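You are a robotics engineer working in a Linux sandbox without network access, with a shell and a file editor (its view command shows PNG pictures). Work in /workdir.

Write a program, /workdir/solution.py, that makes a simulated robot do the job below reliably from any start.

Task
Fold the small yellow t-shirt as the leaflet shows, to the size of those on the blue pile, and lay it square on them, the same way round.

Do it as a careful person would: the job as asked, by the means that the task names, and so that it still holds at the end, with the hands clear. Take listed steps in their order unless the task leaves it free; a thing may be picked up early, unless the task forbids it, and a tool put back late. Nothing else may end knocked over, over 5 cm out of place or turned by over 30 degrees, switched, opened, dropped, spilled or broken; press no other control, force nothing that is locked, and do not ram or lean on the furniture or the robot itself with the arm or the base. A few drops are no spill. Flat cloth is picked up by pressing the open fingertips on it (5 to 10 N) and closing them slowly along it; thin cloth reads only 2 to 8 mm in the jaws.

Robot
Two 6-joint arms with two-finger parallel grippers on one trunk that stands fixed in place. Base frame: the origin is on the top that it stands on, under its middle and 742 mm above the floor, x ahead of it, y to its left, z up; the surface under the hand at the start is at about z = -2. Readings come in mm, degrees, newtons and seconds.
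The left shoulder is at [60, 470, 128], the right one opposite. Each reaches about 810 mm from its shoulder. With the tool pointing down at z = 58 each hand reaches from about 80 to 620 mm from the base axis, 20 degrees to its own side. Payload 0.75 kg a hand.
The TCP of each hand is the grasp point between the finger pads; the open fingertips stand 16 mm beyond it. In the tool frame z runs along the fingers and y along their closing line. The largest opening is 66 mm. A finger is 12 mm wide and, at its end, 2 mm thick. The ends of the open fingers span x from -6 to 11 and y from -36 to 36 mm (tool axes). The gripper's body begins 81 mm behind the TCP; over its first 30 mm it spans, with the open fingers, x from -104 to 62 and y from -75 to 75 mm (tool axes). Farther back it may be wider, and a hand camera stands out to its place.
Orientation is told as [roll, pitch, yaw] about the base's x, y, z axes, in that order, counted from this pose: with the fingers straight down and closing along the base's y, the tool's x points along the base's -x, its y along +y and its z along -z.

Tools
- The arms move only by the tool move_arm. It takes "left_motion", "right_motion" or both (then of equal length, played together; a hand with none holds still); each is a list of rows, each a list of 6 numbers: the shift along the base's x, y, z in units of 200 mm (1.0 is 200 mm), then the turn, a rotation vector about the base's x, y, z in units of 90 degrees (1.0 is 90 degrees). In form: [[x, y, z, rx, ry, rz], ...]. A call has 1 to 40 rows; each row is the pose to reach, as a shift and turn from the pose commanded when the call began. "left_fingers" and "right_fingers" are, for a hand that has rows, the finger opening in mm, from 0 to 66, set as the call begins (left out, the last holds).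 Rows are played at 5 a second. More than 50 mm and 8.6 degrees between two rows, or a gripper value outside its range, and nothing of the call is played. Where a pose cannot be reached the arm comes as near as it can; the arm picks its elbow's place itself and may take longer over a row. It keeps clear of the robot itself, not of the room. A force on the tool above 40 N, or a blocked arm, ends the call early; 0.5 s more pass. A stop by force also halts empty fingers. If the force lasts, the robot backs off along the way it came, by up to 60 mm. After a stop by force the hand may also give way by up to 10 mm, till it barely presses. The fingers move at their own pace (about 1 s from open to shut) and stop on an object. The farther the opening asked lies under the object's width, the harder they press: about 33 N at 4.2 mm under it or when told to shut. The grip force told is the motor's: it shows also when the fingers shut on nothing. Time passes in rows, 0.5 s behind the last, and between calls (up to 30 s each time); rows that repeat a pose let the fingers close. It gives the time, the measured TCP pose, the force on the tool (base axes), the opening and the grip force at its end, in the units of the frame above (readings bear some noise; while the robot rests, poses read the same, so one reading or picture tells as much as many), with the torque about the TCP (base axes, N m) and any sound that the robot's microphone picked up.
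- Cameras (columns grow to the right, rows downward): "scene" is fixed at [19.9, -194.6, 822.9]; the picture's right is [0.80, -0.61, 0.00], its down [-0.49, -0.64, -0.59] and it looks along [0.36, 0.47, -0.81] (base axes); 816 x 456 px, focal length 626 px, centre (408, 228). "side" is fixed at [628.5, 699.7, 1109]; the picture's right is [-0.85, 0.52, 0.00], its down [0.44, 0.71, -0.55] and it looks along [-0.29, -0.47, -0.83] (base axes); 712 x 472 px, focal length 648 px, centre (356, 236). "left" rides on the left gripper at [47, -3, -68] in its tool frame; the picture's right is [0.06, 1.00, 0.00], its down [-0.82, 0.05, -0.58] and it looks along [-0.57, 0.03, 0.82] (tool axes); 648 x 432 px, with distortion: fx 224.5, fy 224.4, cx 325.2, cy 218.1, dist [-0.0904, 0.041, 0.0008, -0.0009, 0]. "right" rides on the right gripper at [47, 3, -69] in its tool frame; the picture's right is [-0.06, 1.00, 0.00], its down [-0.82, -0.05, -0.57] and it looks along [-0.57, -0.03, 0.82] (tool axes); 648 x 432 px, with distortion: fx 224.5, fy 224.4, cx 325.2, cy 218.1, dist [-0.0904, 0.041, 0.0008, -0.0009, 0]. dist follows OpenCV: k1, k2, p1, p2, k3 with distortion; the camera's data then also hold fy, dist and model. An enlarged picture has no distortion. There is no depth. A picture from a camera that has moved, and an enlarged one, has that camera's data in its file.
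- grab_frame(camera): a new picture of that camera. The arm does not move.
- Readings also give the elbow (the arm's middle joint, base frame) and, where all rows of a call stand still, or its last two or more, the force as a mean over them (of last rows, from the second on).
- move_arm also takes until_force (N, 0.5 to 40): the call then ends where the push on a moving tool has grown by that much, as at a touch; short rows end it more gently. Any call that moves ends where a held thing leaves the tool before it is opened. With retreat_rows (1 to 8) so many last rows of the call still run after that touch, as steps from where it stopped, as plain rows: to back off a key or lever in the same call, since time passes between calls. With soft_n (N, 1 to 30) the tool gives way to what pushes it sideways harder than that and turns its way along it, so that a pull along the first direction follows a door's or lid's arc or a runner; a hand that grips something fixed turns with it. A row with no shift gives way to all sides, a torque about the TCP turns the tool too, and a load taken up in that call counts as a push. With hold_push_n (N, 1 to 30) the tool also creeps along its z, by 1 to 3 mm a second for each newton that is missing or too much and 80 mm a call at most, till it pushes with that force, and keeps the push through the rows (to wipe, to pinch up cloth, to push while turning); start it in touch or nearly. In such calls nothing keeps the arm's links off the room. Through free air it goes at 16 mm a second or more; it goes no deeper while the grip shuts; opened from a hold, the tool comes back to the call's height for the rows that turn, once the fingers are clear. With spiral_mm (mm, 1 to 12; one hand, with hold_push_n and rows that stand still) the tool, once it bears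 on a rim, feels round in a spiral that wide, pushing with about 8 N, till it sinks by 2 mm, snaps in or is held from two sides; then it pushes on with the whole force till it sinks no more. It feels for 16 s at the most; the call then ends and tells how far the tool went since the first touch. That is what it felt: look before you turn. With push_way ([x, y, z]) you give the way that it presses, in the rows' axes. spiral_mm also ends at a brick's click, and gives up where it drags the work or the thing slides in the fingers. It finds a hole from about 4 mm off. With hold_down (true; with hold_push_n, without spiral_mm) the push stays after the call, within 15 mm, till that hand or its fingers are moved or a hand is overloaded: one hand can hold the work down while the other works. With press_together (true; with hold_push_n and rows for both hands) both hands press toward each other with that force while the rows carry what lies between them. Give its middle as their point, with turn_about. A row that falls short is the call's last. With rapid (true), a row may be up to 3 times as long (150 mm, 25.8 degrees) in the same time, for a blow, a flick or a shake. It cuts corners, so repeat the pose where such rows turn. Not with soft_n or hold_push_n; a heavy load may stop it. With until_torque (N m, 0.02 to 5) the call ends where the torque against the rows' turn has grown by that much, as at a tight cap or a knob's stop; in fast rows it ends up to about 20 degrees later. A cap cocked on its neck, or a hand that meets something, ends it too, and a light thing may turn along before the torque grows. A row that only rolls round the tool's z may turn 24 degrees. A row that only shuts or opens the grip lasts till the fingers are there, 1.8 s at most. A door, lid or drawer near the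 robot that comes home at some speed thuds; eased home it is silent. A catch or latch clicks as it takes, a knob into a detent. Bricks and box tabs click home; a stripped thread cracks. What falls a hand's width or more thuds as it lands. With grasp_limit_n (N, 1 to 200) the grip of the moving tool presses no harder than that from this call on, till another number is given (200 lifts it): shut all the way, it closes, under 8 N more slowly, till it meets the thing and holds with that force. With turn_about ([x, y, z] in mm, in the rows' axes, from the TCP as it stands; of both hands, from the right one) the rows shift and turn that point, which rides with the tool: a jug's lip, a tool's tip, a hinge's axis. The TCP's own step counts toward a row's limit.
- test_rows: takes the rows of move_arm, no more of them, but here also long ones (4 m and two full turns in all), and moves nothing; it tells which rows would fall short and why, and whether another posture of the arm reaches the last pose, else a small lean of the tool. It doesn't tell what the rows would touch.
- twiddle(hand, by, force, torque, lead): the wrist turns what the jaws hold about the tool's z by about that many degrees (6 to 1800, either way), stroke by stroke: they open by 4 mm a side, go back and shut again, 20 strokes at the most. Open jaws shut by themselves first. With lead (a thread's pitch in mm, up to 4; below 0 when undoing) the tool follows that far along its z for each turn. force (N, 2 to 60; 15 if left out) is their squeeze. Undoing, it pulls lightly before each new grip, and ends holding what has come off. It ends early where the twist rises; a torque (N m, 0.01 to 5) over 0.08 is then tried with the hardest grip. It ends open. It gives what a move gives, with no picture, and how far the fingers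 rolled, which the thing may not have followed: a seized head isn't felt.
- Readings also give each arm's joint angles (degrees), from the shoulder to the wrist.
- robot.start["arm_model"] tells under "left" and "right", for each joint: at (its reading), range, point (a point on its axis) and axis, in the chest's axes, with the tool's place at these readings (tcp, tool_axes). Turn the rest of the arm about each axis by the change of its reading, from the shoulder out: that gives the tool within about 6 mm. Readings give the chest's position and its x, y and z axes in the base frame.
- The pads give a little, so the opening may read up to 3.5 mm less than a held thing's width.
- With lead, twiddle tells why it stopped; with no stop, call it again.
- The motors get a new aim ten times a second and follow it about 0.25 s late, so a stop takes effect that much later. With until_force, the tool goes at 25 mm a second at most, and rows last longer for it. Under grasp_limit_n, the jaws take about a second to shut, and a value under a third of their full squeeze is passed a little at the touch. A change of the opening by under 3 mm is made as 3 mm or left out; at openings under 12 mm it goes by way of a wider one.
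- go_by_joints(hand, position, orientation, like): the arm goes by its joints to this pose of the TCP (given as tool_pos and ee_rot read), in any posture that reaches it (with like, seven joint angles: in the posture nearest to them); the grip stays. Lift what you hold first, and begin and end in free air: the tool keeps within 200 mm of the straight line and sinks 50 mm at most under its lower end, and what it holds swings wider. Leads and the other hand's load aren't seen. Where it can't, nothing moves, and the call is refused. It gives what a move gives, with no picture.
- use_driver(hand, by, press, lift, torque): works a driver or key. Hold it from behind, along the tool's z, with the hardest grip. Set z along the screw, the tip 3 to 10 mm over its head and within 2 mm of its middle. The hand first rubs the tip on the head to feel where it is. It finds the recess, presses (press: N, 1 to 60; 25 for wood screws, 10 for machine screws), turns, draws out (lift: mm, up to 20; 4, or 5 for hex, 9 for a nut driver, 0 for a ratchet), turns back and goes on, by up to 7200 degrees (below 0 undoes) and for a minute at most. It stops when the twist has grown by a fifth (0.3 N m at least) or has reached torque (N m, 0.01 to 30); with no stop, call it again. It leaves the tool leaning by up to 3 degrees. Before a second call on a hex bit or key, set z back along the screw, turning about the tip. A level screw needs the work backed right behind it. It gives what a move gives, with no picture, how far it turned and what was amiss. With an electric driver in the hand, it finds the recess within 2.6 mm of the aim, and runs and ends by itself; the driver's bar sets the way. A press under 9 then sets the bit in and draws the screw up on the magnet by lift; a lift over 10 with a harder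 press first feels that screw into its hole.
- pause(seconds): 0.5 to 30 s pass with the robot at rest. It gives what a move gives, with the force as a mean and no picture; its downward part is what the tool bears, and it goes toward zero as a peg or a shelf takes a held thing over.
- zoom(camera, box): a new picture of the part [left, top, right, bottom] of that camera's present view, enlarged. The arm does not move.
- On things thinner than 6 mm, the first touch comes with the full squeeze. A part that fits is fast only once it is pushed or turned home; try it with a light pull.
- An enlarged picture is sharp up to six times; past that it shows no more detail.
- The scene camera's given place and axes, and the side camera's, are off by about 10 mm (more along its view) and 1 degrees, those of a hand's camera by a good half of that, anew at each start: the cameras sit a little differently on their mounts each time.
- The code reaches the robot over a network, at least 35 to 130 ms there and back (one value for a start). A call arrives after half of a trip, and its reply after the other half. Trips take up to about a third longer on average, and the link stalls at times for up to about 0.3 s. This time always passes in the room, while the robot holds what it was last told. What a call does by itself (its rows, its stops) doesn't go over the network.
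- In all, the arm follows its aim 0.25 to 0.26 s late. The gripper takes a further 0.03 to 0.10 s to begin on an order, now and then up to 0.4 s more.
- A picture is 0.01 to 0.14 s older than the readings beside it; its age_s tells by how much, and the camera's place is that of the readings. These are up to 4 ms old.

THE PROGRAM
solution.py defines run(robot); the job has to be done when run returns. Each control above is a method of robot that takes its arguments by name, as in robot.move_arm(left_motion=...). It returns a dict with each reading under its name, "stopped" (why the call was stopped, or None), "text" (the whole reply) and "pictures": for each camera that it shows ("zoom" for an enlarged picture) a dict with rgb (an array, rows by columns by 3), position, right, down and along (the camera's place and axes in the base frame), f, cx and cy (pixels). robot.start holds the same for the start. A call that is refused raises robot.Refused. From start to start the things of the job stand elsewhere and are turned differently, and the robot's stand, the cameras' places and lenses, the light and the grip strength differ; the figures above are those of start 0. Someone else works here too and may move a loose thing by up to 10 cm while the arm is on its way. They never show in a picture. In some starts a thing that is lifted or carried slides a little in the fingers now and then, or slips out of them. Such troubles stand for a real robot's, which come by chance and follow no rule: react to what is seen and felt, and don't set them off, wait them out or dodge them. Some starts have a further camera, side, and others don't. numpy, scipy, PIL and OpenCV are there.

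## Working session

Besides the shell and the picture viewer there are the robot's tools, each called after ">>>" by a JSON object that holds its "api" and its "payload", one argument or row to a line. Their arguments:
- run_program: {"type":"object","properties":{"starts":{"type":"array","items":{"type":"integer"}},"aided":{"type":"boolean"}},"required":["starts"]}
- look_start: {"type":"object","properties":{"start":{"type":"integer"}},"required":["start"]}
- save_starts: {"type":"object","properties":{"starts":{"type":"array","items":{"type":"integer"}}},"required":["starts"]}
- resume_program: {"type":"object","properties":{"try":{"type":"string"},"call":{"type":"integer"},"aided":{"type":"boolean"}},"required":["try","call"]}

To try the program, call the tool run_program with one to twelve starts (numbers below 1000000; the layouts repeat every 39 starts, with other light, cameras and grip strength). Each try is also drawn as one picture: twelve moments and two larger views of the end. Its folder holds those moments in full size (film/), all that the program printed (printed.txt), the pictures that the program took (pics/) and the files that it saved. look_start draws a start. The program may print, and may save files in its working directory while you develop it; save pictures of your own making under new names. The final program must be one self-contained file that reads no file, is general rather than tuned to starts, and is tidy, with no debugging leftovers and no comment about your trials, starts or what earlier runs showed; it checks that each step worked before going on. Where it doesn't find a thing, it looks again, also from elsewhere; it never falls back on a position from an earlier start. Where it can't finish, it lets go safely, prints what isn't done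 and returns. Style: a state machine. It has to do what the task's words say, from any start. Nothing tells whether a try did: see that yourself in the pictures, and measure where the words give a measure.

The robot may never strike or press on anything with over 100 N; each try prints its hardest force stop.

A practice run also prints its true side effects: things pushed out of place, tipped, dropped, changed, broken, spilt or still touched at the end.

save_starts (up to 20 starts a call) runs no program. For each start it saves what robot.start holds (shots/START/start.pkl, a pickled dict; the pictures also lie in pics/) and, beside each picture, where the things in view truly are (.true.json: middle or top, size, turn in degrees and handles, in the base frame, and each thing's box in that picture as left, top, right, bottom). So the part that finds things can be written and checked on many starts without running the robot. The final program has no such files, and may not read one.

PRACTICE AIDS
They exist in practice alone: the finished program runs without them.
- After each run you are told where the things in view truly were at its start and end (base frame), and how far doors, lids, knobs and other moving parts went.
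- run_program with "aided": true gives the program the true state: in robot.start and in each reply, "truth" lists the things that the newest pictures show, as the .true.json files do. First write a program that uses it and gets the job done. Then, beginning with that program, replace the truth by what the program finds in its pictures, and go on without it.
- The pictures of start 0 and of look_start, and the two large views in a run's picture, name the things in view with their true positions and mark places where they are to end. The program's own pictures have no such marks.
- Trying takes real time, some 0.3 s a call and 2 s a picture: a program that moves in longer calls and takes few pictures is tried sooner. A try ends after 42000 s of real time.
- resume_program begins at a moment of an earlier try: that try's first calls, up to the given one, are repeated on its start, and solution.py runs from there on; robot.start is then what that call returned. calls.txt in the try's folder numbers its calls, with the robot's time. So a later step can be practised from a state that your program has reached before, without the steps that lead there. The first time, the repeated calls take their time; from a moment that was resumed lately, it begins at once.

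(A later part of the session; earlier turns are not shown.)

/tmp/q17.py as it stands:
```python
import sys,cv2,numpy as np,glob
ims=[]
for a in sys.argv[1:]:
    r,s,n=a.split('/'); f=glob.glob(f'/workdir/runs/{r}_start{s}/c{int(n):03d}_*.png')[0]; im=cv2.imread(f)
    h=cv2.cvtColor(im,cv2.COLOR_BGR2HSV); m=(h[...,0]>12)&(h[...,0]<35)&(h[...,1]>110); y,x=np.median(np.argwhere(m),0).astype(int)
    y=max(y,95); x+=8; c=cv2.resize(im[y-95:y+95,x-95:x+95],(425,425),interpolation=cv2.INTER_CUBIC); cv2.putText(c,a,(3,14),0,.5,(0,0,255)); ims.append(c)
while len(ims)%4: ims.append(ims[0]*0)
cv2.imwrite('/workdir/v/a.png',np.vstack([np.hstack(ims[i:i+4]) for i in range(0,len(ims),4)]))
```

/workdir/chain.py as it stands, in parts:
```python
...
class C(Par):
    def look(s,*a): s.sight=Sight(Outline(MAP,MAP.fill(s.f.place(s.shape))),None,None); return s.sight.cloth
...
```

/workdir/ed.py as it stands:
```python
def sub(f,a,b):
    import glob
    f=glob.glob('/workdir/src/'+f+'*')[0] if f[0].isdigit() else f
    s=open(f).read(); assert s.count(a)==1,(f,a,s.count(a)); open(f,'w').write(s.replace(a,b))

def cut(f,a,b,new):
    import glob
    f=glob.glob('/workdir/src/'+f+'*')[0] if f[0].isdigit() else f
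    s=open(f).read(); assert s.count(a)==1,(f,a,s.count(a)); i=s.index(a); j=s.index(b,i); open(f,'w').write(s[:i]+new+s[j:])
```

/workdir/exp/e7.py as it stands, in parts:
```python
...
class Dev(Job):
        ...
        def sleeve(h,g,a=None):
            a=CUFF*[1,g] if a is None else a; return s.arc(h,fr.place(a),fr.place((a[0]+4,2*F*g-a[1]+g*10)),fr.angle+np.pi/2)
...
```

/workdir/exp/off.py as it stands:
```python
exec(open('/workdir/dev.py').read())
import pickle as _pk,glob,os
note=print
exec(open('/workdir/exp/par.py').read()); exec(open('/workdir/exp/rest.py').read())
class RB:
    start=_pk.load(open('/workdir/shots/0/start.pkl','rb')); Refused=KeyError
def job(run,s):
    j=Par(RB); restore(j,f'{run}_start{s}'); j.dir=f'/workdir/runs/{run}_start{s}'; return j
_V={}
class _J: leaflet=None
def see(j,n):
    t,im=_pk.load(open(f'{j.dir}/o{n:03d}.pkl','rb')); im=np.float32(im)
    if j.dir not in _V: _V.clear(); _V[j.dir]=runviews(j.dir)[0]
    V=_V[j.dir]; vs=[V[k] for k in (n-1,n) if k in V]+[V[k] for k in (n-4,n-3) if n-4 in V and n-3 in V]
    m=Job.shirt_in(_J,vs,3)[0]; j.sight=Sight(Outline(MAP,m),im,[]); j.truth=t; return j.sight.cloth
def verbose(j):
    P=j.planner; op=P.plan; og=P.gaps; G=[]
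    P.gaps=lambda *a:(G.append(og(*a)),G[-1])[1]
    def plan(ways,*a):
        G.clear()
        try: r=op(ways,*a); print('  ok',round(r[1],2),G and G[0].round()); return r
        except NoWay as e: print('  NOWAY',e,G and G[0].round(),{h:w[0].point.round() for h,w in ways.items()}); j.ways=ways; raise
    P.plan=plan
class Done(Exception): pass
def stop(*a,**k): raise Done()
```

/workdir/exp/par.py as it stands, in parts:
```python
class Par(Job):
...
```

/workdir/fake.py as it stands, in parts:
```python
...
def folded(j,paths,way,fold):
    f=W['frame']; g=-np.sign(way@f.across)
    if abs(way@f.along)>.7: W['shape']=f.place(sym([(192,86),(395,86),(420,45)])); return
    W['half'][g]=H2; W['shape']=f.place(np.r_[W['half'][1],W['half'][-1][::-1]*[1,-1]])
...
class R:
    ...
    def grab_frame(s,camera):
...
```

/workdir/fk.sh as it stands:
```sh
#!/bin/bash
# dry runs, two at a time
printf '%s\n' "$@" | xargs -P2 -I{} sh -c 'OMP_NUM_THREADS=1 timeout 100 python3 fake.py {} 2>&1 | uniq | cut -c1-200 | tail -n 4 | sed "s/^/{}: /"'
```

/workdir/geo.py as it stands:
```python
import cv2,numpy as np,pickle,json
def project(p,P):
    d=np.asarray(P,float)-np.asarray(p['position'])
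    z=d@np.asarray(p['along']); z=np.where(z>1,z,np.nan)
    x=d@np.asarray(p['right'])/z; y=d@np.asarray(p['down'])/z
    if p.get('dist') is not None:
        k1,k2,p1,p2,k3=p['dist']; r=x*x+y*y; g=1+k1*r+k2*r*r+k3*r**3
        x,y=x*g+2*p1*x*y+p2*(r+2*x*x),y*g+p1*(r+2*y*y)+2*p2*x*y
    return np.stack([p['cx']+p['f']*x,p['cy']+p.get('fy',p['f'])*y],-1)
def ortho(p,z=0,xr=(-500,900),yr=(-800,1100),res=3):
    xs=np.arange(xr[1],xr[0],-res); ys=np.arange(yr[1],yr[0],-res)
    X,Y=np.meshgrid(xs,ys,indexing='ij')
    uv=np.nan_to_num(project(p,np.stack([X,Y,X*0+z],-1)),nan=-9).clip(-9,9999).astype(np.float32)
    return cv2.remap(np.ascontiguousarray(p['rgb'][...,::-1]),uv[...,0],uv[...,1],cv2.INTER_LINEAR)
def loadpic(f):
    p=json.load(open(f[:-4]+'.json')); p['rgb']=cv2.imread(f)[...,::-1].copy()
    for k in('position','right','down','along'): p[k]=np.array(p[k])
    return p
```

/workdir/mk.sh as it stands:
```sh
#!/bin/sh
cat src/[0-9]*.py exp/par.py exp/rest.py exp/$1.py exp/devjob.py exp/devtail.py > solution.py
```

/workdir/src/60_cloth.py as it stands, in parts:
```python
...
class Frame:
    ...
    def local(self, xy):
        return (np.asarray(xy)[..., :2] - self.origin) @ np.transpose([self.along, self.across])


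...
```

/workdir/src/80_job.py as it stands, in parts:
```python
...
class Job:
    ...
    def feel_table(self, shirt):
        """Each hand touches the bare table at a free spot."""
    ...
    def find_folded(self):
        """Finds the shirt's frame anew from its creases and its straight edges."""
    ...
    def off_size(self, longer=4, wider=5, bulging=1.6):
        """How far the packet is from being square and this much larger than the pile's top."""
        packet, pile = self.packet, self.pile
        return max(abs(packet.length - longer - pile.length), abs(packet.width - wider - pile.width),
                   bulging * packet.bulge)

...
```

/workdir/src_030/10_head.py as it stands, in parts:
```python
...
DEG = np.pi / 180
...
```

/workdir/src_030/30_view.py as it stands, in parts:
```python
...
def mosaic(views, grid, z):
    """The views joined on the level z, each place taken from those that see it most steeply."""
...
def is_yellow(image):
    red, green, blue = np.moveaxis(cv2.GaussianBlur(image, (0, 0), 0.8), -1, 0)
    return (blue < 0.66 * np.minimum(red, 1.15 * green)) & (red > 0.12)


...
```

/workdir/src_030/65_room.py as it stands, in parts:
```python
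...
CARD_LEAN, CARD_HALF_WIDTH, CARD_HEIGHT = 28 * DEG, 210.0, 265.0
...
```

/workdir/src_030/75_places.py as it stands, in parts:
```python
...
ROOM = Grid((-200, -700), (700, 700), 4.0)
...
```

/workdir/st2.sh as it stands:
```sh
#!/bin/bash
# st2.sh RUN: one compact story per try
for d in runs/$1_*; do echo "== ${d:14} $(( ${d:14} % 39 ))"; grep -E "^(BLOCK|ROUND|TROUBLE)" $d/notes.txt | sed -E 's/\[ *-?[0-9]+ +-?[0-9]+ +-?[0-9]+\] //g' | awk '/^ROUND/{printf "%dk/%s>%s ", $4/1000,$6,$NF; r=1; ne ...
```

```bash
cd /workdir; PYTHONPATH=. python3 - <<'E'
from ed import sub
sub('80','top + hang + 35, []','top + hang + 58, []')
sub('80','(40, -70), (70, -40)]','(46, -73), (73, -46)]')
sub('80','424, 436) + 378 - slip','424, 436) + 381 - slip')
sub('80','def off_size(self, longer=4, wider=5,','def off_size(self, longer=6.5, wider=7,')
sub('80','''        u, v = self.hem.local(cloth.rim).T
        if (self.folded[-1] * v).max() > self.pile.width / 2 + 22 and self.steps[-4:].count(self.tuck_in) < 2:
''','''        u, v = self.hem.local(cloth.rim).T
        allowed = self.pile.width / 2 + np.where(abs(u - 315) < 45, 12, 22)
        if (self.folded[-1] * v > allowed).any() and self.steps[-4:].count(self.tuck_in) < 2:
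''')
sub('80','''        self.feel_table(is_yellow(mosaic(views, ROOM, 10.0)))
''','''        self.feel_table(is_yellow(mosaic(views, ROOM, 10.0)))
        self.pile_top = max(self.pile_top, self.planner.table + LEAST_PILE_HEIGHT)
''')
sub('65','CARD_LEAN, CARD_HALF_WIDTH, CARD_HEIGHT = 28 * DEG, 210.0, 265.0\n','CARD_LEAN, CARD_HALF_WIDTH, CARD_HEIGHT = 28 * DEG, 210.0, 265.0\nLEAST_PILE_HEIGHT = 35.0\n')
E
cat > exp/e17.py <<'E'
class Dev(Par):
    CAP=300
    def assess(s):
        if s.arms.reply['time']>s.CAP: s.look(); return s.finish
        return Par.assess(s)
    def carry_to_pile(s):
        old=s.hands.settle; k=[]
        def settle(*a):
            old(*a); k.append(0)
            for c in ['scene']+['side']*('side' in s.robot.start['pictures']): s.robot.grab_frame(camera=c)
        s.hands.settle=settle
        try: return Par.carry_to_pile(s)
        finally: s.hands.settle=old
    def take_off(s): return None
    def finish(s): return None
E
cat dev.py | head -5; python3 chain.py all 2>&1 | sort -n | cut -c1-220
```

```text
import glob,pickle,json,sys,time
for _f in sorted(glob.glob('/workdir/src/[0-9]*.py')): exec(compile(open(_f).read(),_f,'exec'))
from geo import loadpic
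from mont import mont
np.set_printoptions(precision=1,suppress=True,linewidth=220)
0 9s 4.5 r0,l0 >(467 155 196) r75,l0 >(426 163 175) r89,l89 >(501 136 175)
1 10s 0.4 r-15,l0 >(488 -8 181) r59,l0 >(464 86 166) r-89,l75 >(514 86 167)
2 11s 0.7 l0,r0 >(69 24 -18) r0,l29 >(70 -12 -13) l-89,r-89 >(11 8 -13)
3 10s 1.7 r0,l0 >(471 131 195) r60,l0 >(444 150 178) r-89,l-89 >(526 151 178)
4 10s 1.1 r29,l0 >(496 31 182) r74,l0 >(452 101 170) r-89,l-89 >(510 102 172)
5 12s 0.4 r14,l0 >(489 43 179) r74,l0 >(452 84 170) r89,l89 >(517 85 168)
6 10s 0.4 l0,r0 >(492 6 182) r59,l0 >(464 130 173) r-89,l-89 >(515 123 171)
7 9s 2.2 r14,l0 >(459 159 197) r59,l0 >(438 178 181) r75,l-89 >(507 181 182)
8 10s 3.6 r0,l0 >(464 177 202) r59,l0 >(426 193 183) r-89,l-89 >(515 198 183)
9 8s 1.8 r29,l-14 >(69 -35 -23) r0,l60 l75,r-89 >(7 54 -24)
10 10s 0.4 l29,r0 >(495 16 178) r59,l0 >(467 98 174) r74,l89 >(505 102 173)
11 9s 0.2 l-29,r0 >(487 -25 181) r45,l0 >(478 98 167) r75,l-89 >(501 98 167)
12 10s 1.1 r29,l0 >(492 15 179) r59,l0 >(454 85 168) r-89,l-89 >(516 85 169)
13 8s 1.5 r-15,l0 >(495 30 182) r59,l0 r89,l89 >(529 30 181)
14 10s 0.4 r14,l0 >(476 39 184) r75,l0 >(458 77 171) r-89,l-89 >(510 90 169)
15 9s 1.5 r-15,l0 >(476 112 192) r59,l0 >(449 129 176) r89,l89 >(517 133 175)
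16 10s 0.7 l0,r0 >(78 9 -8) r0,l30 >(72 -8 -11) l89,r89 >(12 -7 -13)
17 9s 0.7 l0,r-14 >(63 18 0) r0,l30 >(66 -1 -1) l75,r-89 >(16 -13 0)
18 9s 1.0 r-30,l0 >(493 26 182) r74,l0 >(459 105 175) r89,l89 >(521 108 177)
19 9s 0.2 l-15,r0 >(493 -23 178) r60,l0 >(469 98 169) r-89,l-89 >(512 95 170)
20 10s 0.4 r14,l0 >(500 0 181) r59,l0 >(442 70 164) r-89,l-74 >(512 69 164)
21 10s 0.4 r0,l0 >(496 15 180) r60,l0 >(447 70 165) r-89,l-74 >(516 73 166)
22 9s 0.8 r15,l0 >(488 69 179) r74,l0 >(447 87 164) r89,l89 >(500 73 166)
23 9s 0.4 r14,l0 >(484 -22 176) r74,l0 >(460 98 167) r-89,l75 >(513 92 166)
25 9s 0.8 r14,l0 >(483 21 180) r59,l0 >(466 78 169) r89,l74 >(516 77 169)
26 10s 1.1 r29,l0 >(501 21 181) r59,l0 >(448 55 168) r-89,l-74 >(517 56 169)
27 9s 1.2 r-15,l0 >(487 54 181) r74,l0 >(452 97 170) r-89,l-89 >(502 94 168)
28 9s 0.8 l30,r0 >(484 65 186) r59,l0 >(459 103 171) r89,l89 >(506 108 171)
29 7s 0.8 l0,r-15 >(68 -20 -10) r0,l45 l-89,r-89 >(13 -12 -9)
30 9s 1.0 l-15,r0 >(491 -10 182) r45,l0 >(474 72 167) r-89,l-89 >(511 73 168)
31 9s 5.3 r29,l0 >(451 198 201) r59,l0 >(413 203 183) r89,l89 >(505 196 185)
32 9s 1.1 r29,l0 >(488 1 176) r59,l0 >(464 122 168) r89,l74 >(507 95 168)
33 10s 0.4 r14,l0 >(495 -28 182) r44,l0 >(449 47 160) r-89,l-74 >(507 42 159)
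34 9s 1.8 l0,r0 >(62 -30 -20) r0,l59 >(72 -44 -15) l75,r-89 >(6 -19 -9)
35 9s 0.8 r-15,l0 >(498 25 181) r59,l0 >(449 94 172) r89,l89 >(516 91 169)
36 10s 0.4 r0,l0 >(485 74 184) r74,l0 >(453 94 168) r-89,l-89 >(511 97 168)
37 9s 0.7 r45,l0 >(89 28 -21) r0,l-14 >(62 -19 -15) l-89,r-89 >(21 4 -13)
38 9s 1.0 r-14,l0 >(497 41 183) r60,l0 >(448 74 168) r-89,l-74 >(519 80 170)
```

```bash
cd /workdir; diff -r src src_030; PYTHONPATH=. python3 - <<'E'
from ed import sub
sub('80','''    def check_side(self):
        cloth = self.find_folded()
        u, v = self.hem.local(cloth.rim).T
        allowed = self.pile.width / 2 + np.where(abs(u - 315) < 45, 12, 22)
        if (self.folded[-1] * v > allowed).any() and self.steps[-4:].count(self.tuck_in) < 2:
''','''    def too_far_out(self):
        """How much too far out each place of the rim lies on the side just folded; least is allowed at the sleeve."""
        u, v = self.hem.local(self.sight.cloth.rim).T
        return self.folded[-1] * v - self.pile.width / 2 - np.where(abs(u - 315) < 45, 12, 22)

    def check_side(self):
        self.find_folded()
        if self.too_far_out().max() > 0 and self.steps[-4:].count(self.tuck_in) < 2:
''')
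sub('80','cloth.rim[np.argmax(side * self.hem.local(cloth.rim)[:, 1])], 8)','cloth.rim[self.too_far_out().argmax()], 8)')
E
./mk.sh e17; ./fk.sh 5 7; python3 chain.py 5 7 | cut -c1-200; rm -rf src_032; cp -r src src_032
```

```text
diff -r src/65_room.py src_030/65_room.py
6d5
< LEAST_PILE_HEIGHT = 35.0
diff -r src/80_job.py src_030/80_job.py
128d127
<         self.pile_top = max(self.pile_top, self.planner.table + LEAST_PILE_HEIGHT)
651,652c650
<         allowed = self.pile.width / 2 + np.where(abs(u - 315) < 45, 12, 22)
<         if (self.folded[-1] * v > allowed).any() and self.steps[-4:].count(self.tuck_in) < 2:
---
>         if (self.folded[-1] * v).max() > self.pile.width / 2 + 22 and self.steps[-4:].count(self.tuck_in) < 2:
685c683
<         far = np.clip(u.max(), 424, 436) + 381 - slip - 2 * self.pile.length
---
>         far = np.clip(u.max(), 424, 436) + 378 - slip - 2 * self.pile.length
703c701
<     def off_size(self, longer=6.5, wider=7, bulging=1.6):
---
>     def off_size(self, longer=4, wider=5, bulging=1.6):
717c715
<         gap, ridges, high, stops = max(122, abs(gap) - 3), dict.fromkeys(HANDS, 0.0), top + hang + 58, []
---
>         gap, ridges, high, stops = max(122, abs(gap) - 3), dict.fromkeys(HANDS, 0.0), top + hang + 35, []
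751c749
<         paths = first_possible(plan, [(64, -64), (69, -69), (46, -73), (73, -46)])
---
>         paths = first_possible(plan, [(64, -64), (69, -69), (40, -70), (70, -40)])
7: Not done: the shirt is not folded neatly
7: Not done: the leaflet is not back in its place
7: 7 7 time 224
5: Not done: the shirt is not folded neatly
5: Not done: the leaflet is not back in its place
5: 5 5 time 224
7 9s 2.2 r14,l0 >(459 159 197) r59,l0 >(438 178 181) r75,l-89 >(507 181 182)
5 12s 0.4 r14,l0 >(489 43 179) r74,l0 >(452 84 170) r89,l89 >(517 85 168)
```

>>> {"api": "run_program", "payload": {
  "starts": [1721,1723,1726,1740,1744,1747,1749,1760,1762,1783,1779,1745],
  "aided": true
}}

```text
start 1721: the program ran to its end; ended at 366 s after 252 calls; force stops 0; side effects: none; picture: runs/032_start1721/film.png
truly, at the start (base frame, mm): small yellow t-shirt middle [162.0, 88.0, 19.0], its own corners (two of the hem, then the upper outer ends) [[106.0, 91.0, 0.0], [168.0, 91.0, -1.0], [162.0, 18.0, -2.0], [176.0, 210.0, -1.0]], the middle of its top edge [219.0, 98.0, -1.0], 22% lying open; leaflet middle [495.0, 136.0, 130.0], turned -103.0 degrees; folded blue t-shirt middle [-6.0, -202.0, 28.0], turned -102.0 degrees; folded blue t-shirt middle [-10.0, -217.0, 7.0], turned -105.0 degrees
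truly, at the end (base frame, mm): small yellow t-shirt middle [-15.0, -202.0, 53.0], its own corners (two of the hem, then the upper outer ends) [[112.0, -178.0, 55.0], [59.0, -304.0, 52.0], [-4.0, -196.0, 57.0], [-9.0, -194.0, 44.0]], the middle of its top edge [69.0, -215.0, 45.0], 27% lying open; folded blue t-shirt middle [-6.0, -203.0, 28.0], turned -102.0 degrees; folded blue t-shirt middle [-10.0, -217.0, 7.0], turned -105.0 degrees
The shirt lies folded on the pile.
Not done: the leaflet is not back in its place

start 1723: the program ran to its end; ended at 421 s after 295 calls; force stops 0; side effects: none; picture: runs/032_start1723/film.png
truly, at the start (base frame, mm): small yellow t-shirt middle [195.0, 42.0, 14.0], its own corners (two of the hem, then the upper outer ends) [[152.0, 7.0, -5.0], [197.0, 49.0, -6.0], [242.0, -10.0, -6.0], [124.0, 143.0, -6.0]], the middle of its top edge [230.0, 88.0, -6.0], 22% lying open; leaflet middle [447.0, 73.0, 125.0], turned -103.0 degrees; folded blue t-shirt middle [89.0, -189.0, 24.0], turned -77.0 degrees; folded blue t-shirt middle [92.0, -193.0, 3.0], turned -79.0 degrees
truly, at the end (base frame, mm): small yellow t-shirt middle [73.0, -194.0, 48.0], its own corners (two of the hem, then the upper outer ends) [[163.0, -126.0, 46.0], [179.0, -189.0, 43.0], [63.0, -185.0, 39.0], [81.0, -120.0, 45.0]], the middle of its top edge [167.0, -160.0, 43.0], 26% lying open; folded blue t-shirt middle [89.0, -189.0, 24.0], turned -77.0 degrees; folded blue t-shirt middle [92.0, -193.0, 3.0], turned -79.0 degrees
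The shirt lies folded on the pile.
Not done: the leaflet is not back in its place

start 1726: the program ran to its end; ended at 371 s after 270 calls; force stops 0; side effects: none; picture: runs/032_start1726/film.png
truly, at the start (base frame, mm): small yellow t-shirt middle [186.0, 46.0, 19.0], its own corners (two of the hem, then the upper outer ends) [[131.0, 35.0, 1.0], [191.0, 51.0, -1.0], [204.0, -22.0, -1.0], [169.0, 168.0, -1.0]], the middle of its top edge [238.0, 70.0, 0.0], 22% lying open; leaflet middle [491.0, 193.0, 130.0], turned -68.0 degrees; folded blue t-shirt middle [42.0, -217.0, 29.0], turned -101.0 degrees; folded blue t-shirt middle [38.0, -226.0, 8.0], turned -104.0 degrees
truly, at the end (base frame, mm): small yellow t-shirt middle [36.0, -215.0, 53.0], its own corners (two of the hem, then the upper outer ends) [[151.0, -198.0, 62.0], [129.0, -261.0, 59.0], [20.0, -230.0, 44.0], [83.0, -170.0, 52.0]], the middle of its top edge [114.0, -241.0, 48.0], 26% lying open; folded blue t-shirt middle [46.0, -220.0, 29.0], turned -100.0 degrees; folded blue t-shirt middle [43.0, -231.0, 8.0], turned -102.0 degrees; leaflet middle [594.0, 168.0, 130.0], turned -90.0 degrees
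The shirt lies folded on the pile.
Not done: the leaflet is not back in its place

start 1740: the program ran to its end; ended at 387 s after 255 calls; force stops 0; side effects: none; picture: runs/032_start1740/film.png
truly, at the start (base frame, mm): small yellow t-shirt middle [140.0, 145.0, 21.0], its own corners (two of the hem, then the upper outer ends) [[86.0, 130.0, 2.0], [145.0, 150.0, 0.0], [163.0, 79.0, 0.0], [114.0, 266.0, 0.0]], the middle of its top edge [191.0, 173.0, 1.0], 22% lying open
truly, at the end (base frame, mm): small yellow t-shirt middle [41.0, -200.0, 56.0], its own corners (two of the hem, then the upper outer ends) [[138.0, -186.0, 50.0], [116.0, -257.0, 52.0], [74.0, -195.0, 71.0], [31.0, -150.0, 56.0]], the middle of its top edge [151.0, -194.0, 46.0], 24% lying open; folded blue t-shirt middle [52.0, -195.0, 30.0], turned -98.0 degrees; folded blue t-shirt middle [50.0, -209.0, 9.0], turned -100.0 degrees
Not done: the shirt does not lie square on the pile
Not done: the leaflet is not back in its place

start 1744: the program ran to its end; ended at 346 s after 259 calls; force stops 0; side effects: none; picture: runs/032_start1744/film.png
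truly, at the start (base frame, mm): small yellow t-shirt middle [281.0, 108.0, 17.0], its own corners (two of the hem, then the upper outer ends) [[226.0, 102.0, -2.0], [287.0, 112.0, -3.0], [293.0, 39.0, -4.0], [275.0, 231.0, -3.0]], the middle of its top edge [336.0, 127.0, -3.0], 22% lying open; folded blue t-shirt middle [92.0, -214.0, 26.0], turned -94.0 degrees; leaflet middle [572.0, 36.0, 128.0], turned -102.0 degrees
truly, at the end (base frame, mm): small yellow t-shirt middle [83.0, -217.0, 50.0], its own corners (two of the hem, then the upper outer ends) [[184.0, -178.0, 51.0], [167.0, -230.0, 45.0], [110.0, -231.0, 56.0], [98.0, -206.0, 42.0]], the middle of its top edge [178.0, -225.0, 43.0], 25% lying open; folded blue t-shirt middle [92.0, -215.0, 26.0], turned -94.0 degrees; folded blue t-shirt middle [90.0, -225.0, 5.0], turned -96.0 degrees
The shirt lies folded on the pile.
Not done: the leaflet is not back in its place

start 1747: the program ran to its end; ended at 359 s after 256 calls; force stops 0; side effects: none; picture: runs/032_start1747/film.png
truly, at the start (base frame, mm): small yellow t-shirt middle [190.0, 87.0, 19.0], its own corners (two of the hem, then the upper outer ends) [[142.0, 60.0, 0.0], [194.0, 93.0, -2.0], [228.0, 28.0, -2.0], [137.0, 198.0, -2.0]], the middle of its top edge [233.0, 126.0, -1.0], 22% lying open; folded blue t-shirt middle [171.0, -151.0, 28.0], turned -96.0 degrees; folded blue t-shirt middle [169.0, -165.0, 7.0], turned -98.0 degrees; leaflet middle [574.0, 99.0, 129.0], turned -97.0 degrees
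truly, at the end (base frame, mm): small yellow t-shirt middle [162.0, -143.0, 51.0], its own corners (two of the hem, then the upper outer ends) [[268.0, -115.0, 47.0], [269.0, -173.0, 49.0], [201.0, -190.0, 48.0], [143.0, -79.0, 47.0]], the middle of its top edge [251.0, -159.0, 44.0], 26% lying open; folded blue t-shirt middle [171.0, -151.0, 28.0], turned -96.0 degrees; folded blue t-shirt middle [169.0, -165.0, 7.0], turned -98.0 degrees
Not done: the shirt does not lie square on the pile

start 1749: the program ran to its end; ended at 303 s after 199 calls; force stops 0; side effects: none; picture: runs/032_start1749/film.png
truly, at the start (base frame, mm): small yellow t-shirt middle [248.0, -10.0, 21.0], its own corners (two of the hem, then the upper outer ends) [[193.0, -22.0, 2.0], [253.0, -5.0, 1.0], [267.0, -78.0, 0.0], [229.0, 111.0, 1.0]], the middle of its top edge [300.0, 14.0, 1.0], 22% lying open; leaflet middle [500.0, 145.0, 132.0], turned -84.0 degrees; folded blue t-shirt middle [45.0, -247.0, 30.0], turned -80.0 degrees; folded blue t-shirt middle [47.0, -249.0, 9.0], turned -83.0 degrees
truly, at the end (base frame, mm): small yellow t-shirt middle [243.0, 78.0, 12.0], its own corners (two of the hem, then the upper outer ends) [[163.0, 199.0, 5.0], [172.0, 5.0, 16.0], [218.0, 55.0, 20.0], [235.0, 89.0, 33.0]], the middle of its top edge [123.0, 88.0, 1.0], 29% lying open; folded blue t-shirt middle [45.0, -247.0, 30.0], turned -80.0 degrees; folded blue t-shirt middle [47.0, -249.0, 9.0], turned -83.0 degrees
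Not done: the shirt is not folded to the pile's size
Not done: the leaflet is not back in its place

start 1760: the program ran to its end; ended at 338 s after 221 calls; force stops 0; side effects: none; picture: runs/032_start1760/film.png
truly, at the start (base frame, mm): small yellow t-shirt middle [162.0, 88.0, 19.0], its own corners (two of the hem, then the upper outer ends) [[106.0, 91.0, 0.0], [168.0, 91.0, -1.0], [162.0, 18.0, -2.0], [176.0, 210.0, -1.0]], the middle of its top edge [219.0, 98.0, -1.0], 22% lying open; leaflet middle [494.0, 136.0, 130.0], turned -103.0 degrees; folded blue t-shirt middle [-6.0, -202.0, 28.0], turned -102.0 degrees
truly, at the end (base frame, mm): small yellow t-shirt middle [252.0, -20.0, 5.0], its own corners (two of the hem, then the upper outer ends) [[442.0, 134.0, 2.0], [443.0, -177.0, 9.0], [189.0, -221.0, 0.0], [172.0, 221.0, 7.0]], the middle of its top edge [210.0, -21.0, -1.0], 68% lying open
Not done: the shirt is not spread out
Not done: the leaflet is not back in its place

start 1762: the program ran to its end; ended at 417 s after 290 calls; force stops 0; side effects: none; picture: runs/032_start1762/film.png
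truly, at the start (base frame, mm): small yellow t-shirt middle [195.0, 42.0, 14.0], its own corners (two of the hem, then the upper outer ends) [[152.0, 7.0, -5.0], [197.0, 49.0, -6.0], [242.0, -10.0, -6.0], [124.0, 143.0, -6.0]], the middle of its top edge [230.0, 88.0, -6.0], 22% lying open; leaflet middle [447.0, 73.0, 125.0], turned -103.0 degrees; folded blue t-shirt middle [89.0, -189.0, 24.0], turned -77.0 degrees; folded blue t-shirt middle [92.0, -193.0, 3.0], turned -79.0 degrees
truly, at the end (base frame, mm): small yellow t-shirt middle [73.0, -196.0, 47.0], its own corners (two of the hem, then the upper outer ends) [[162.0, -120.0, 44.0], [180.0, -191.0, 43.0], [144.0, -224.0, 45.0], [44.0, -124.0, 52.0]], the middle of its top edge [167.0, -165.0, 40.0], 26% lying open; folded blue t-shirt middle [89.0, -189.0, 24.0], turned -77.0 degrees; folded blue t-shirt middle [92.0, -193.0, 3.0], turned -79.0 degrees
Not done: the shirt is not folded neatly
Not done: the leaflet is not back in its place

start 1783: the program ran to its end; ended at 366 s after 243 calls; force stops 0; side effects: none; picture: runs/032_start1783/film.png
truly, at the start (base frame, mm): small yellow t-shirt middle [281.0, 108.0, 17.0], its own corners (two of the hem, then the upper outer ends) [[226.0, 102.0, -2.0], [287.0, 112.0, -3.0], [293.0, 39.0, -4.0], [275.0, 231.0, -3.0]], the middle of its top edge [336.0, 127.0, -3.0], 22% lying open; leaflet middle [572.0, 36.0, 128.0], turned -102.0 degrees; folded blue t-shirt middle [92.0, -214.0, 26.0], turned -94.0 degrees; folded blue t-shirt middle [90.0, -224.0, 5.0], turned -96.0 degrees
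truly, at the end (base frame, mm): small yellow t-shirt middle [82.0, -215.0, 50.0], its own corners (two of the hem, then the upper outer ends) [[187.0, -166.0, 41.0], [180.0, -244.0, 47.0], [78.0, -219.0, 50.0], [88.0, -201.0, 42.0]], the middle of its top edge [179.0, -211.0, 54.0], 26% lying open; folded blue t-shirt middle [92.0, -215.0, 26.0], turned -94.0 degrees; folded blue t-shirt middle [90.0, -224.0, 5.0], turned -96.0 degrees
The shirt lies folded on the pile.
Not done: the leaflet is not back in its place

start 1779: the program ran to its end; ended at 360 s after 251 calls; force stops 0; side effects: none; picture: runs/032_start1779/film.png
truly, at the start (base frame, mm): small yellow t-shirt middle [140.0, 145.0, 21.0], its own corners (two of the hem, then the upper outer ends) [[86.0, 130.0, 2.0], [145.0, 150.0, 0.0], [163.0, 79.0, 0.0], [114.0, 266.0, 0.0]], the middle of its top edge [191.0, 173.0, 1.0], 22% lying open
truly, at the end (base frame, mm): small yellow t-shirt middle [46.0, -201.0, 53.0], its own corners (two of the hem, then the upper outer ends) [[150.0, -171.0, 50.0], [137.0, -243.0, 52.0], [42.0, -199.0, 57.0], [71.0, -198.0, 45.0]], the middle of its top edge [133.0, -223.0, 46.0], 27% lying open; folded blue t-shirt middle [51.0, -198.0, 30.0], turned -99.0 degrees; folded blue t-shirt middle [48.0, -211.0, 9.0], turned -102.0 degrees
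The shirt lies folded on the pile.
Not done: the leaflet is not back in its place

start 1745: the program ran to its end; ended at 307 s after 213 calls; force stops 0; side effects: none; picture: runs/032_start1745/film.png
truly, at the start (base frame, mm): small yellow t-shirt middle [160.0, -112.0, 12.0], its own corners (two of the hem, then the upper outer ends) [[213.0, -95.0, -7.0], [155.0, -117.0, -8.0], [135.0, -46.0, -9.0], [190.0, -231.0, -8.0]], the middle of its top edge [110.0, -141.0, -8.0], 22% lying open; folded blue t-shirt middle [142.0, 181.0, 21.0], turned 88.0 degrees
truly, at the end (base frame, mm): small yellow t-shirt middle [165.0, 202.0, 46.0], its own corners (two of the hem, then the upper outer ends) [[222.0, 292.0, -5.0], [54.0, 214.0, 41.0], [161.0, 238.0, 59.0], [139.0, 200.0, 45.0]], the middle of its top edge [50.0, 208.0, 42.0], 27% lying open; folded blue t-shirt middle [145.0, 181.0, 21.0], turned 87.0 degrees; folded blue t-shirt middle [146.0, 189.0, 0.0], turned 85.0 degrees
The shirt lies folded on the pile.
```

```bash
cd /workdir; ./st2.sh 032; python3 /tmp/land.py 032; python3 /tmp/land2.py 032; for d in runs/032_*; do awk -v d=${d:14} '/^#/{n=substr($1,2)} /^BLOCK laid/{l=n} END{if(l)printf "032/%s/%s ", d,l}' $d/notes.txt; done > /tmp/args; python3 /tmp/q17.py $(cat /tmp/args)
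```

```text
== 1721 5
29k/0.0>rope 59k/0.0>ends 100k/0.44>ends 110k/0.9>hem 138k/0.95>fold_side 
   packet [314 115] 164.5 [225 171   6   7] carry_to_pile
   laid [ 22 -10] 5.4 [201 192   5   8] collar 6 [52] uncurl
   laid [22 -8] 3.5 [200 188   6   7] collar 14 [51] square_up
   laid [ 6 -4] 2.0 [212 184   5   9] collar -10 [47] square_up
   laid [ 1 -4] 1.6 [214 184   4   9] collar -2 [50] check_edges
   edges [(2, 'r', 85), (3, 'r', -59)] rumple 0.142 finish
== 1723 7
30k/0.0>rope 63k/0.0>ends 93k/0.41>ends 105k/0.92>hem 140k/0.97>fold_side 
   packet [313 138] 179.5 [230 173   2   2] carry_to_pile
   laid [ 3 -8] 2.3 [204 186   2   6] collar 24 [49] uncurl
   laid [ 3 -7] 1.7 [204 187   2   6] collar 4 [48] square_up
   laid [ 1 -6] 1.0 [207 185   3   6] collar 10 [46] square_up
   laid [ 1 -3] 0.0 [207 185   3   7] collar 10 [46] uncurl
   laid [ 2 -4] 0.2 [207 185   3   6] collar 10 [45] check_edges
   edges [(3, 'r', 106), (2, 'r', -39)] rumple 0.132 finish
== 1726 10
26k/0.0>rope 58k/0.0>ends 92k/0.41>ends 105k/0.97>hem 135k/0.94>fold_side 
   packet [307 131] -178.6 [218 164   5   3] carry_to_pile
   laid [12 -5] 1.6 [206 177   4   5] collar -2 [49] uncurl
   laid [12 -5] 1.6 [205 177   4   5] collar -4 [48] square_up
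   laid [ 9 -5] 1.5 [207 177   4   8] collar 0 [46] square_up
   laid [ 2 -1] -0.6 [211 177   2   8] collar -10 [48] check_edges
   edges [(1, 'r', 102), (3, 'r', -22)] rumple 0.143 finish
== 1740 24
27k/0.0>rope 70k/0.43>ends 98k/0.22>ends 102k/0.99>hem 129k/0.96>fold_side 
   packet [321 133] 174.4 [231 166   4   5] carry_to_pile
   laid [  1 -19] 6.5 [211 174   2   4] collar 14 [56] uncurl
   laid [  2 -18] 5.9 [208 174   2   5] collar 14 [47] square_up
   laid [ 4 -2] -0.4 [203 171   5   7] collar 14 [46] take_off
== 1744 28
30k/0.0>rope 59k/0.0>ends 72k/0.0>ends 111k/0.95>hem 139k/0.99>fold_side 
   packet [314 125] 176.8 [229 170   1   3] carry_to_pile
   laid [  9 -30] 11.8 [209 182   2   5] collar -10 [50] uncurl
   laid [  9 -29] 10.3 [213 182   1   5] collar -8 [47] square_up
   laid [ 3 -1] 0.3 [211 179   2   5] collar -8 [46] check_edges
   edges [(2, 'r', 103), (3, 'r', -18)] rumple 0.086 finish
== 1745 29
30k/0.0>rope 69k/0.0>ends 92k/0.46>ends 106k/0.99>hem 136k/0.99>fold_side 
   packet [232 -26] -12.7 [228 181   4   5] carry_to_pile
   laid [  2 -12] 3.4 [215 191   3   7] collar -10 [53] uncurl
   laid [  1 -10] 3.1 [219 191   3   8] collar -12 [47] square_up
   laid [-2 -2] -1.1 [219 191   2  10] collar -8 [53] check_edges
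   edges [(2, 'l', 78), (7, 'l', -73)] rumple 0.085 finish
== 1747 31
30k/0.0>rope 68k/0.0>ends 93k/0.46>ends 108k/0.97>hem 139k/0.97>fold_side 
   packet [307 157] -174.6 [223 169   6   5] carry_to_pile
   laid [ 7 -6] 6.1 [209 176   2   2] collar -8 [45] uncurl
   laid [ 7 -7] 6.1 [210 177   1   2] collar -10 [43] square_up
   laid [ 2 -1] 4.7 [212 174   2   5] collar -8 [45] square_up
   laid [1 0] 3.9 [213 173   2   5] collar -30 [45] uncurl
   laid [2 0] 3.9 [213 173   2   5] collar -6 [44] take_off
== 1749 33
29k/0.0>rope 62k/0.0>ends 95k/0.29>ends 107k/0.88>hem 138k/0.87>fold_side 
   packet [339  65] 172.1 [234 191  12  17] assess
41k/0.86>finish 
== 1760 5
29k/0.0>rope 62k/0.0>rope 59k/0.09>ends 93k/0.57>ends 102k/0.96>hem 135k/0.98>turn_over 63k/0.77>ends 56k/0.72>hem 131k/0.95>sleeves 96k/0.99>finish 
== 1762 7
29k/0.0>rope 70k/0.0>ends 94k/0.46>ends 107k/0.97>hem 138k/0.98>fold_side 
   packet [310 152] -172.9 [224 178   4   3] carry_to_pile
   laid [ 4 -8] 3.6 [203 186   4  10] collar 6 [49] uncurl
   laid [ 3 -8] 2.9 [206 183   3   8] collar 4 [47] square_up
   laid [ 1 -2] 1.1 [206 179   4   9] collar 10 [48] uncurl
   laid [ 2 -3] 1.6 [205 179   5   8] collar 0 [46] square_up
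   laid [ 1 -3] 1.5 [206 177   5   8] collar 0 [46] take_off
== 1779 24
30k/0.0>rope 58k/0.0>ends 102k/0.55>ends 108k/0.99>hem 140k/0.98>fold_side 
   packet [322 133] 176.3 [230 183   3   5] carry_to_pile
   laid [  9 -17] 7.0 [206 185   1   4] collar -6 [48] uncurl
   laid [  9 -16] 7.4 [210 185   1   5] collar 0 [46] square_up
   laid [ 2 -3] 1.9 [208 180   4   7] collar -16 [45] check_edges
   edges [(2, 'r', 78), (1, 'r', -19)] rumple 0.139 finish
== 1783 28
30k/0.0>rope 66k/0.0>ends 69k/0.09>ends 108k/0.97>hem 140k/0.96>fold_side 
   packet [323 100] 159.3 [229 179   4   9] carry_to_pile
   laid [  3 -11] 5.5 [208 185   2   2] collar 8 [52] uncurl
   laid [  3 -10] 4.4 [209 184   1   1] collar 12 [42] square_up
   laid [ 1 -1] 1.1 [208 183   2   7] collar 6 [44] check_edges
   edges [(1, 'r', 104), (2, 'r', -17)] rumple 0.123 finish
032/1721/215 L 5 pile [  -6. -202.]  -12 len 225 laid  22 -10  5.4 201 192 h46 | high [ 61. 422. -47.  53. 332. -43.] end [ 55.  44.  25.  59. -71.  16.] w [16. 16.]
032/1723/244 L 7 pile [  89. -189.]   13 len 230 laid   3  -8  2.3 204 186 h43 | high [121. 368. -49.  90. 265. -50.] end [ 40.  63.  16.  45. -52.  22.] w [16. 16.]
032/1762/245 L 7 pile [  89. -189.]   13 len 224 laid   4  -8  3.6 203 186 h43 | high [-146.   75.  136. -152.  -38.  166.] end [ 40.  62.  20.  60. -49.  21.] w [16. 16.]
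032/1726/225 L10 pile [  42. -217.]  -11 len 218 laid  12  -5  1.6 206 177 h43 | high [-134.   69.  138. -138.  -51.  164.] end [ 50.  53.  19.  54. -65.  22.] w [16. 16.]
032/1740/228 L24 pile [  52. -195.]   -8 len 231 laid   1 -19  6.5 211 174 h50 | high [-142.   66.  149. -145.  -59.  156.] end [ 54.  49.  19.  40. -68.  20.] w [16. 16.]
032/1779/223 L24 pile [  51. -197.]   -9 len 230 laid   9 -17  7.0 206 185 h43 | high [-147.   78.  141. -150.  -40.  163.] end [ 46.  62.  22.  56. -57.  19.] w [16. 16.]
032/1744/232 L28 pile [  92. -214.]   -4 len 229 laid   9 -30 11.8 209 182 h43 | high [-143.   74.  138. -148.  -44.  165.] end [ 46.  60.  19.  62. -55.  19.] w [16. 16.]
032/1783/213 L28 pile [  92. -214.]   -4 len 229 laid   3 -11  5.5 208 185 h45 | high [-143.   75.  140. -149.  -42.  162.] end [ 44.  63.  20.  59. -51.  17.] w [16. 16.]
032/1745/186 L29 pile [142. 181.]  178 len 228 laid   2 -12  3.4 215 191 h45 | high [-138.  -52.  163. -139.   78.  155.] end [ 58. -58.  13.  56.  56.  17.] w [16. 16.]
032/1747/213 L31 pile [ 171. -151.]   -6 len 223 laid   7  -6  6.1 209 176 h39 | high [-145.   75.  139. -151.  -39.  163.] end [ 49.  61.  19.  58. -56.  19.] w [16. 16.]
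032/1726/207 L10 L 218 op 54 depth [61 48] margin [47 40] mv [ 0 -2] v [-61  60] jaw [-15, 29] w [8 6] h0 52 | L 206>211 h 43>42 nz 9 check_edges
032/1747/193 L31 L 223 op 55 depth [59 52] margin [40 34] mv [-1  0] v [-63  58] jaw [-15, 45] w [7 6] h0 41 | L 209>213 h 39>38 nz 6 take_off
032/1762/226 L 7 L 224 op 55 depth [63 50] margin [33 15] mv [-2  0] v [-62  59] jaw [-15, 29] w [8 4] h0 45 | L 203>206 h 43>40 nz 6 take_off
032/1745/168 L29 L 228 op 61 depth [55 59] margin [21 25] mv [-3 -2] v [ 55 -61] jaw [0, 0] w [7 5] h0 57 | L 215>219 h 45>45 nz 10 check_edges
032/1721/195 L 5 L 225 op 54 depth [61 62] margin [57 21] mv [-1 -5] v [-41  67] jaw [-14, 44] w [8 6] h0 52 | L 201>214 h 46>44 nz 6 check_edges
032/1744/216 L28 L 229 op 65 depth [68 59] margin [38 33] mv [-1 -2] v [-64  59] jaw [-15, 44] w [5 6] h0 50 | L 209>211 h 43>39 nz 6 check_edges
032/1783/193 L28 L 229 op 66 depth [68 59] margin [49 31] mv [ 0 -4] v [-62  59] jaw [-15, 45] w [6 6] h0 50 | L 208>208 h 45>37 nz 17 check_edges
032/1779/203 L24 L 230 op 65 depth [68 62] margin [39 35] mv [ 0 -2] v [-67  60] jaw [-15, 44] w [7 6] h0 47 | L 206>208 h 43>40 nz 6 check_edges
032/1723/228 L 7 L 230 op 65 depth [69 68] margin [38 39] mv [-1 -2] v [-63  60] jaw [-15, 29] w [9 8] h0 52 | L 204>207 h 43>39 nz 9 check_edges
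032/1740/209 L24 L 231 op 65 depth [62 79] margin [21 24] mv [-1  0] v [-60  61] jaw [-15, 30] w [ 9 10] h0 52 | L 211>203 h 50>40 nz 6 take_off
```

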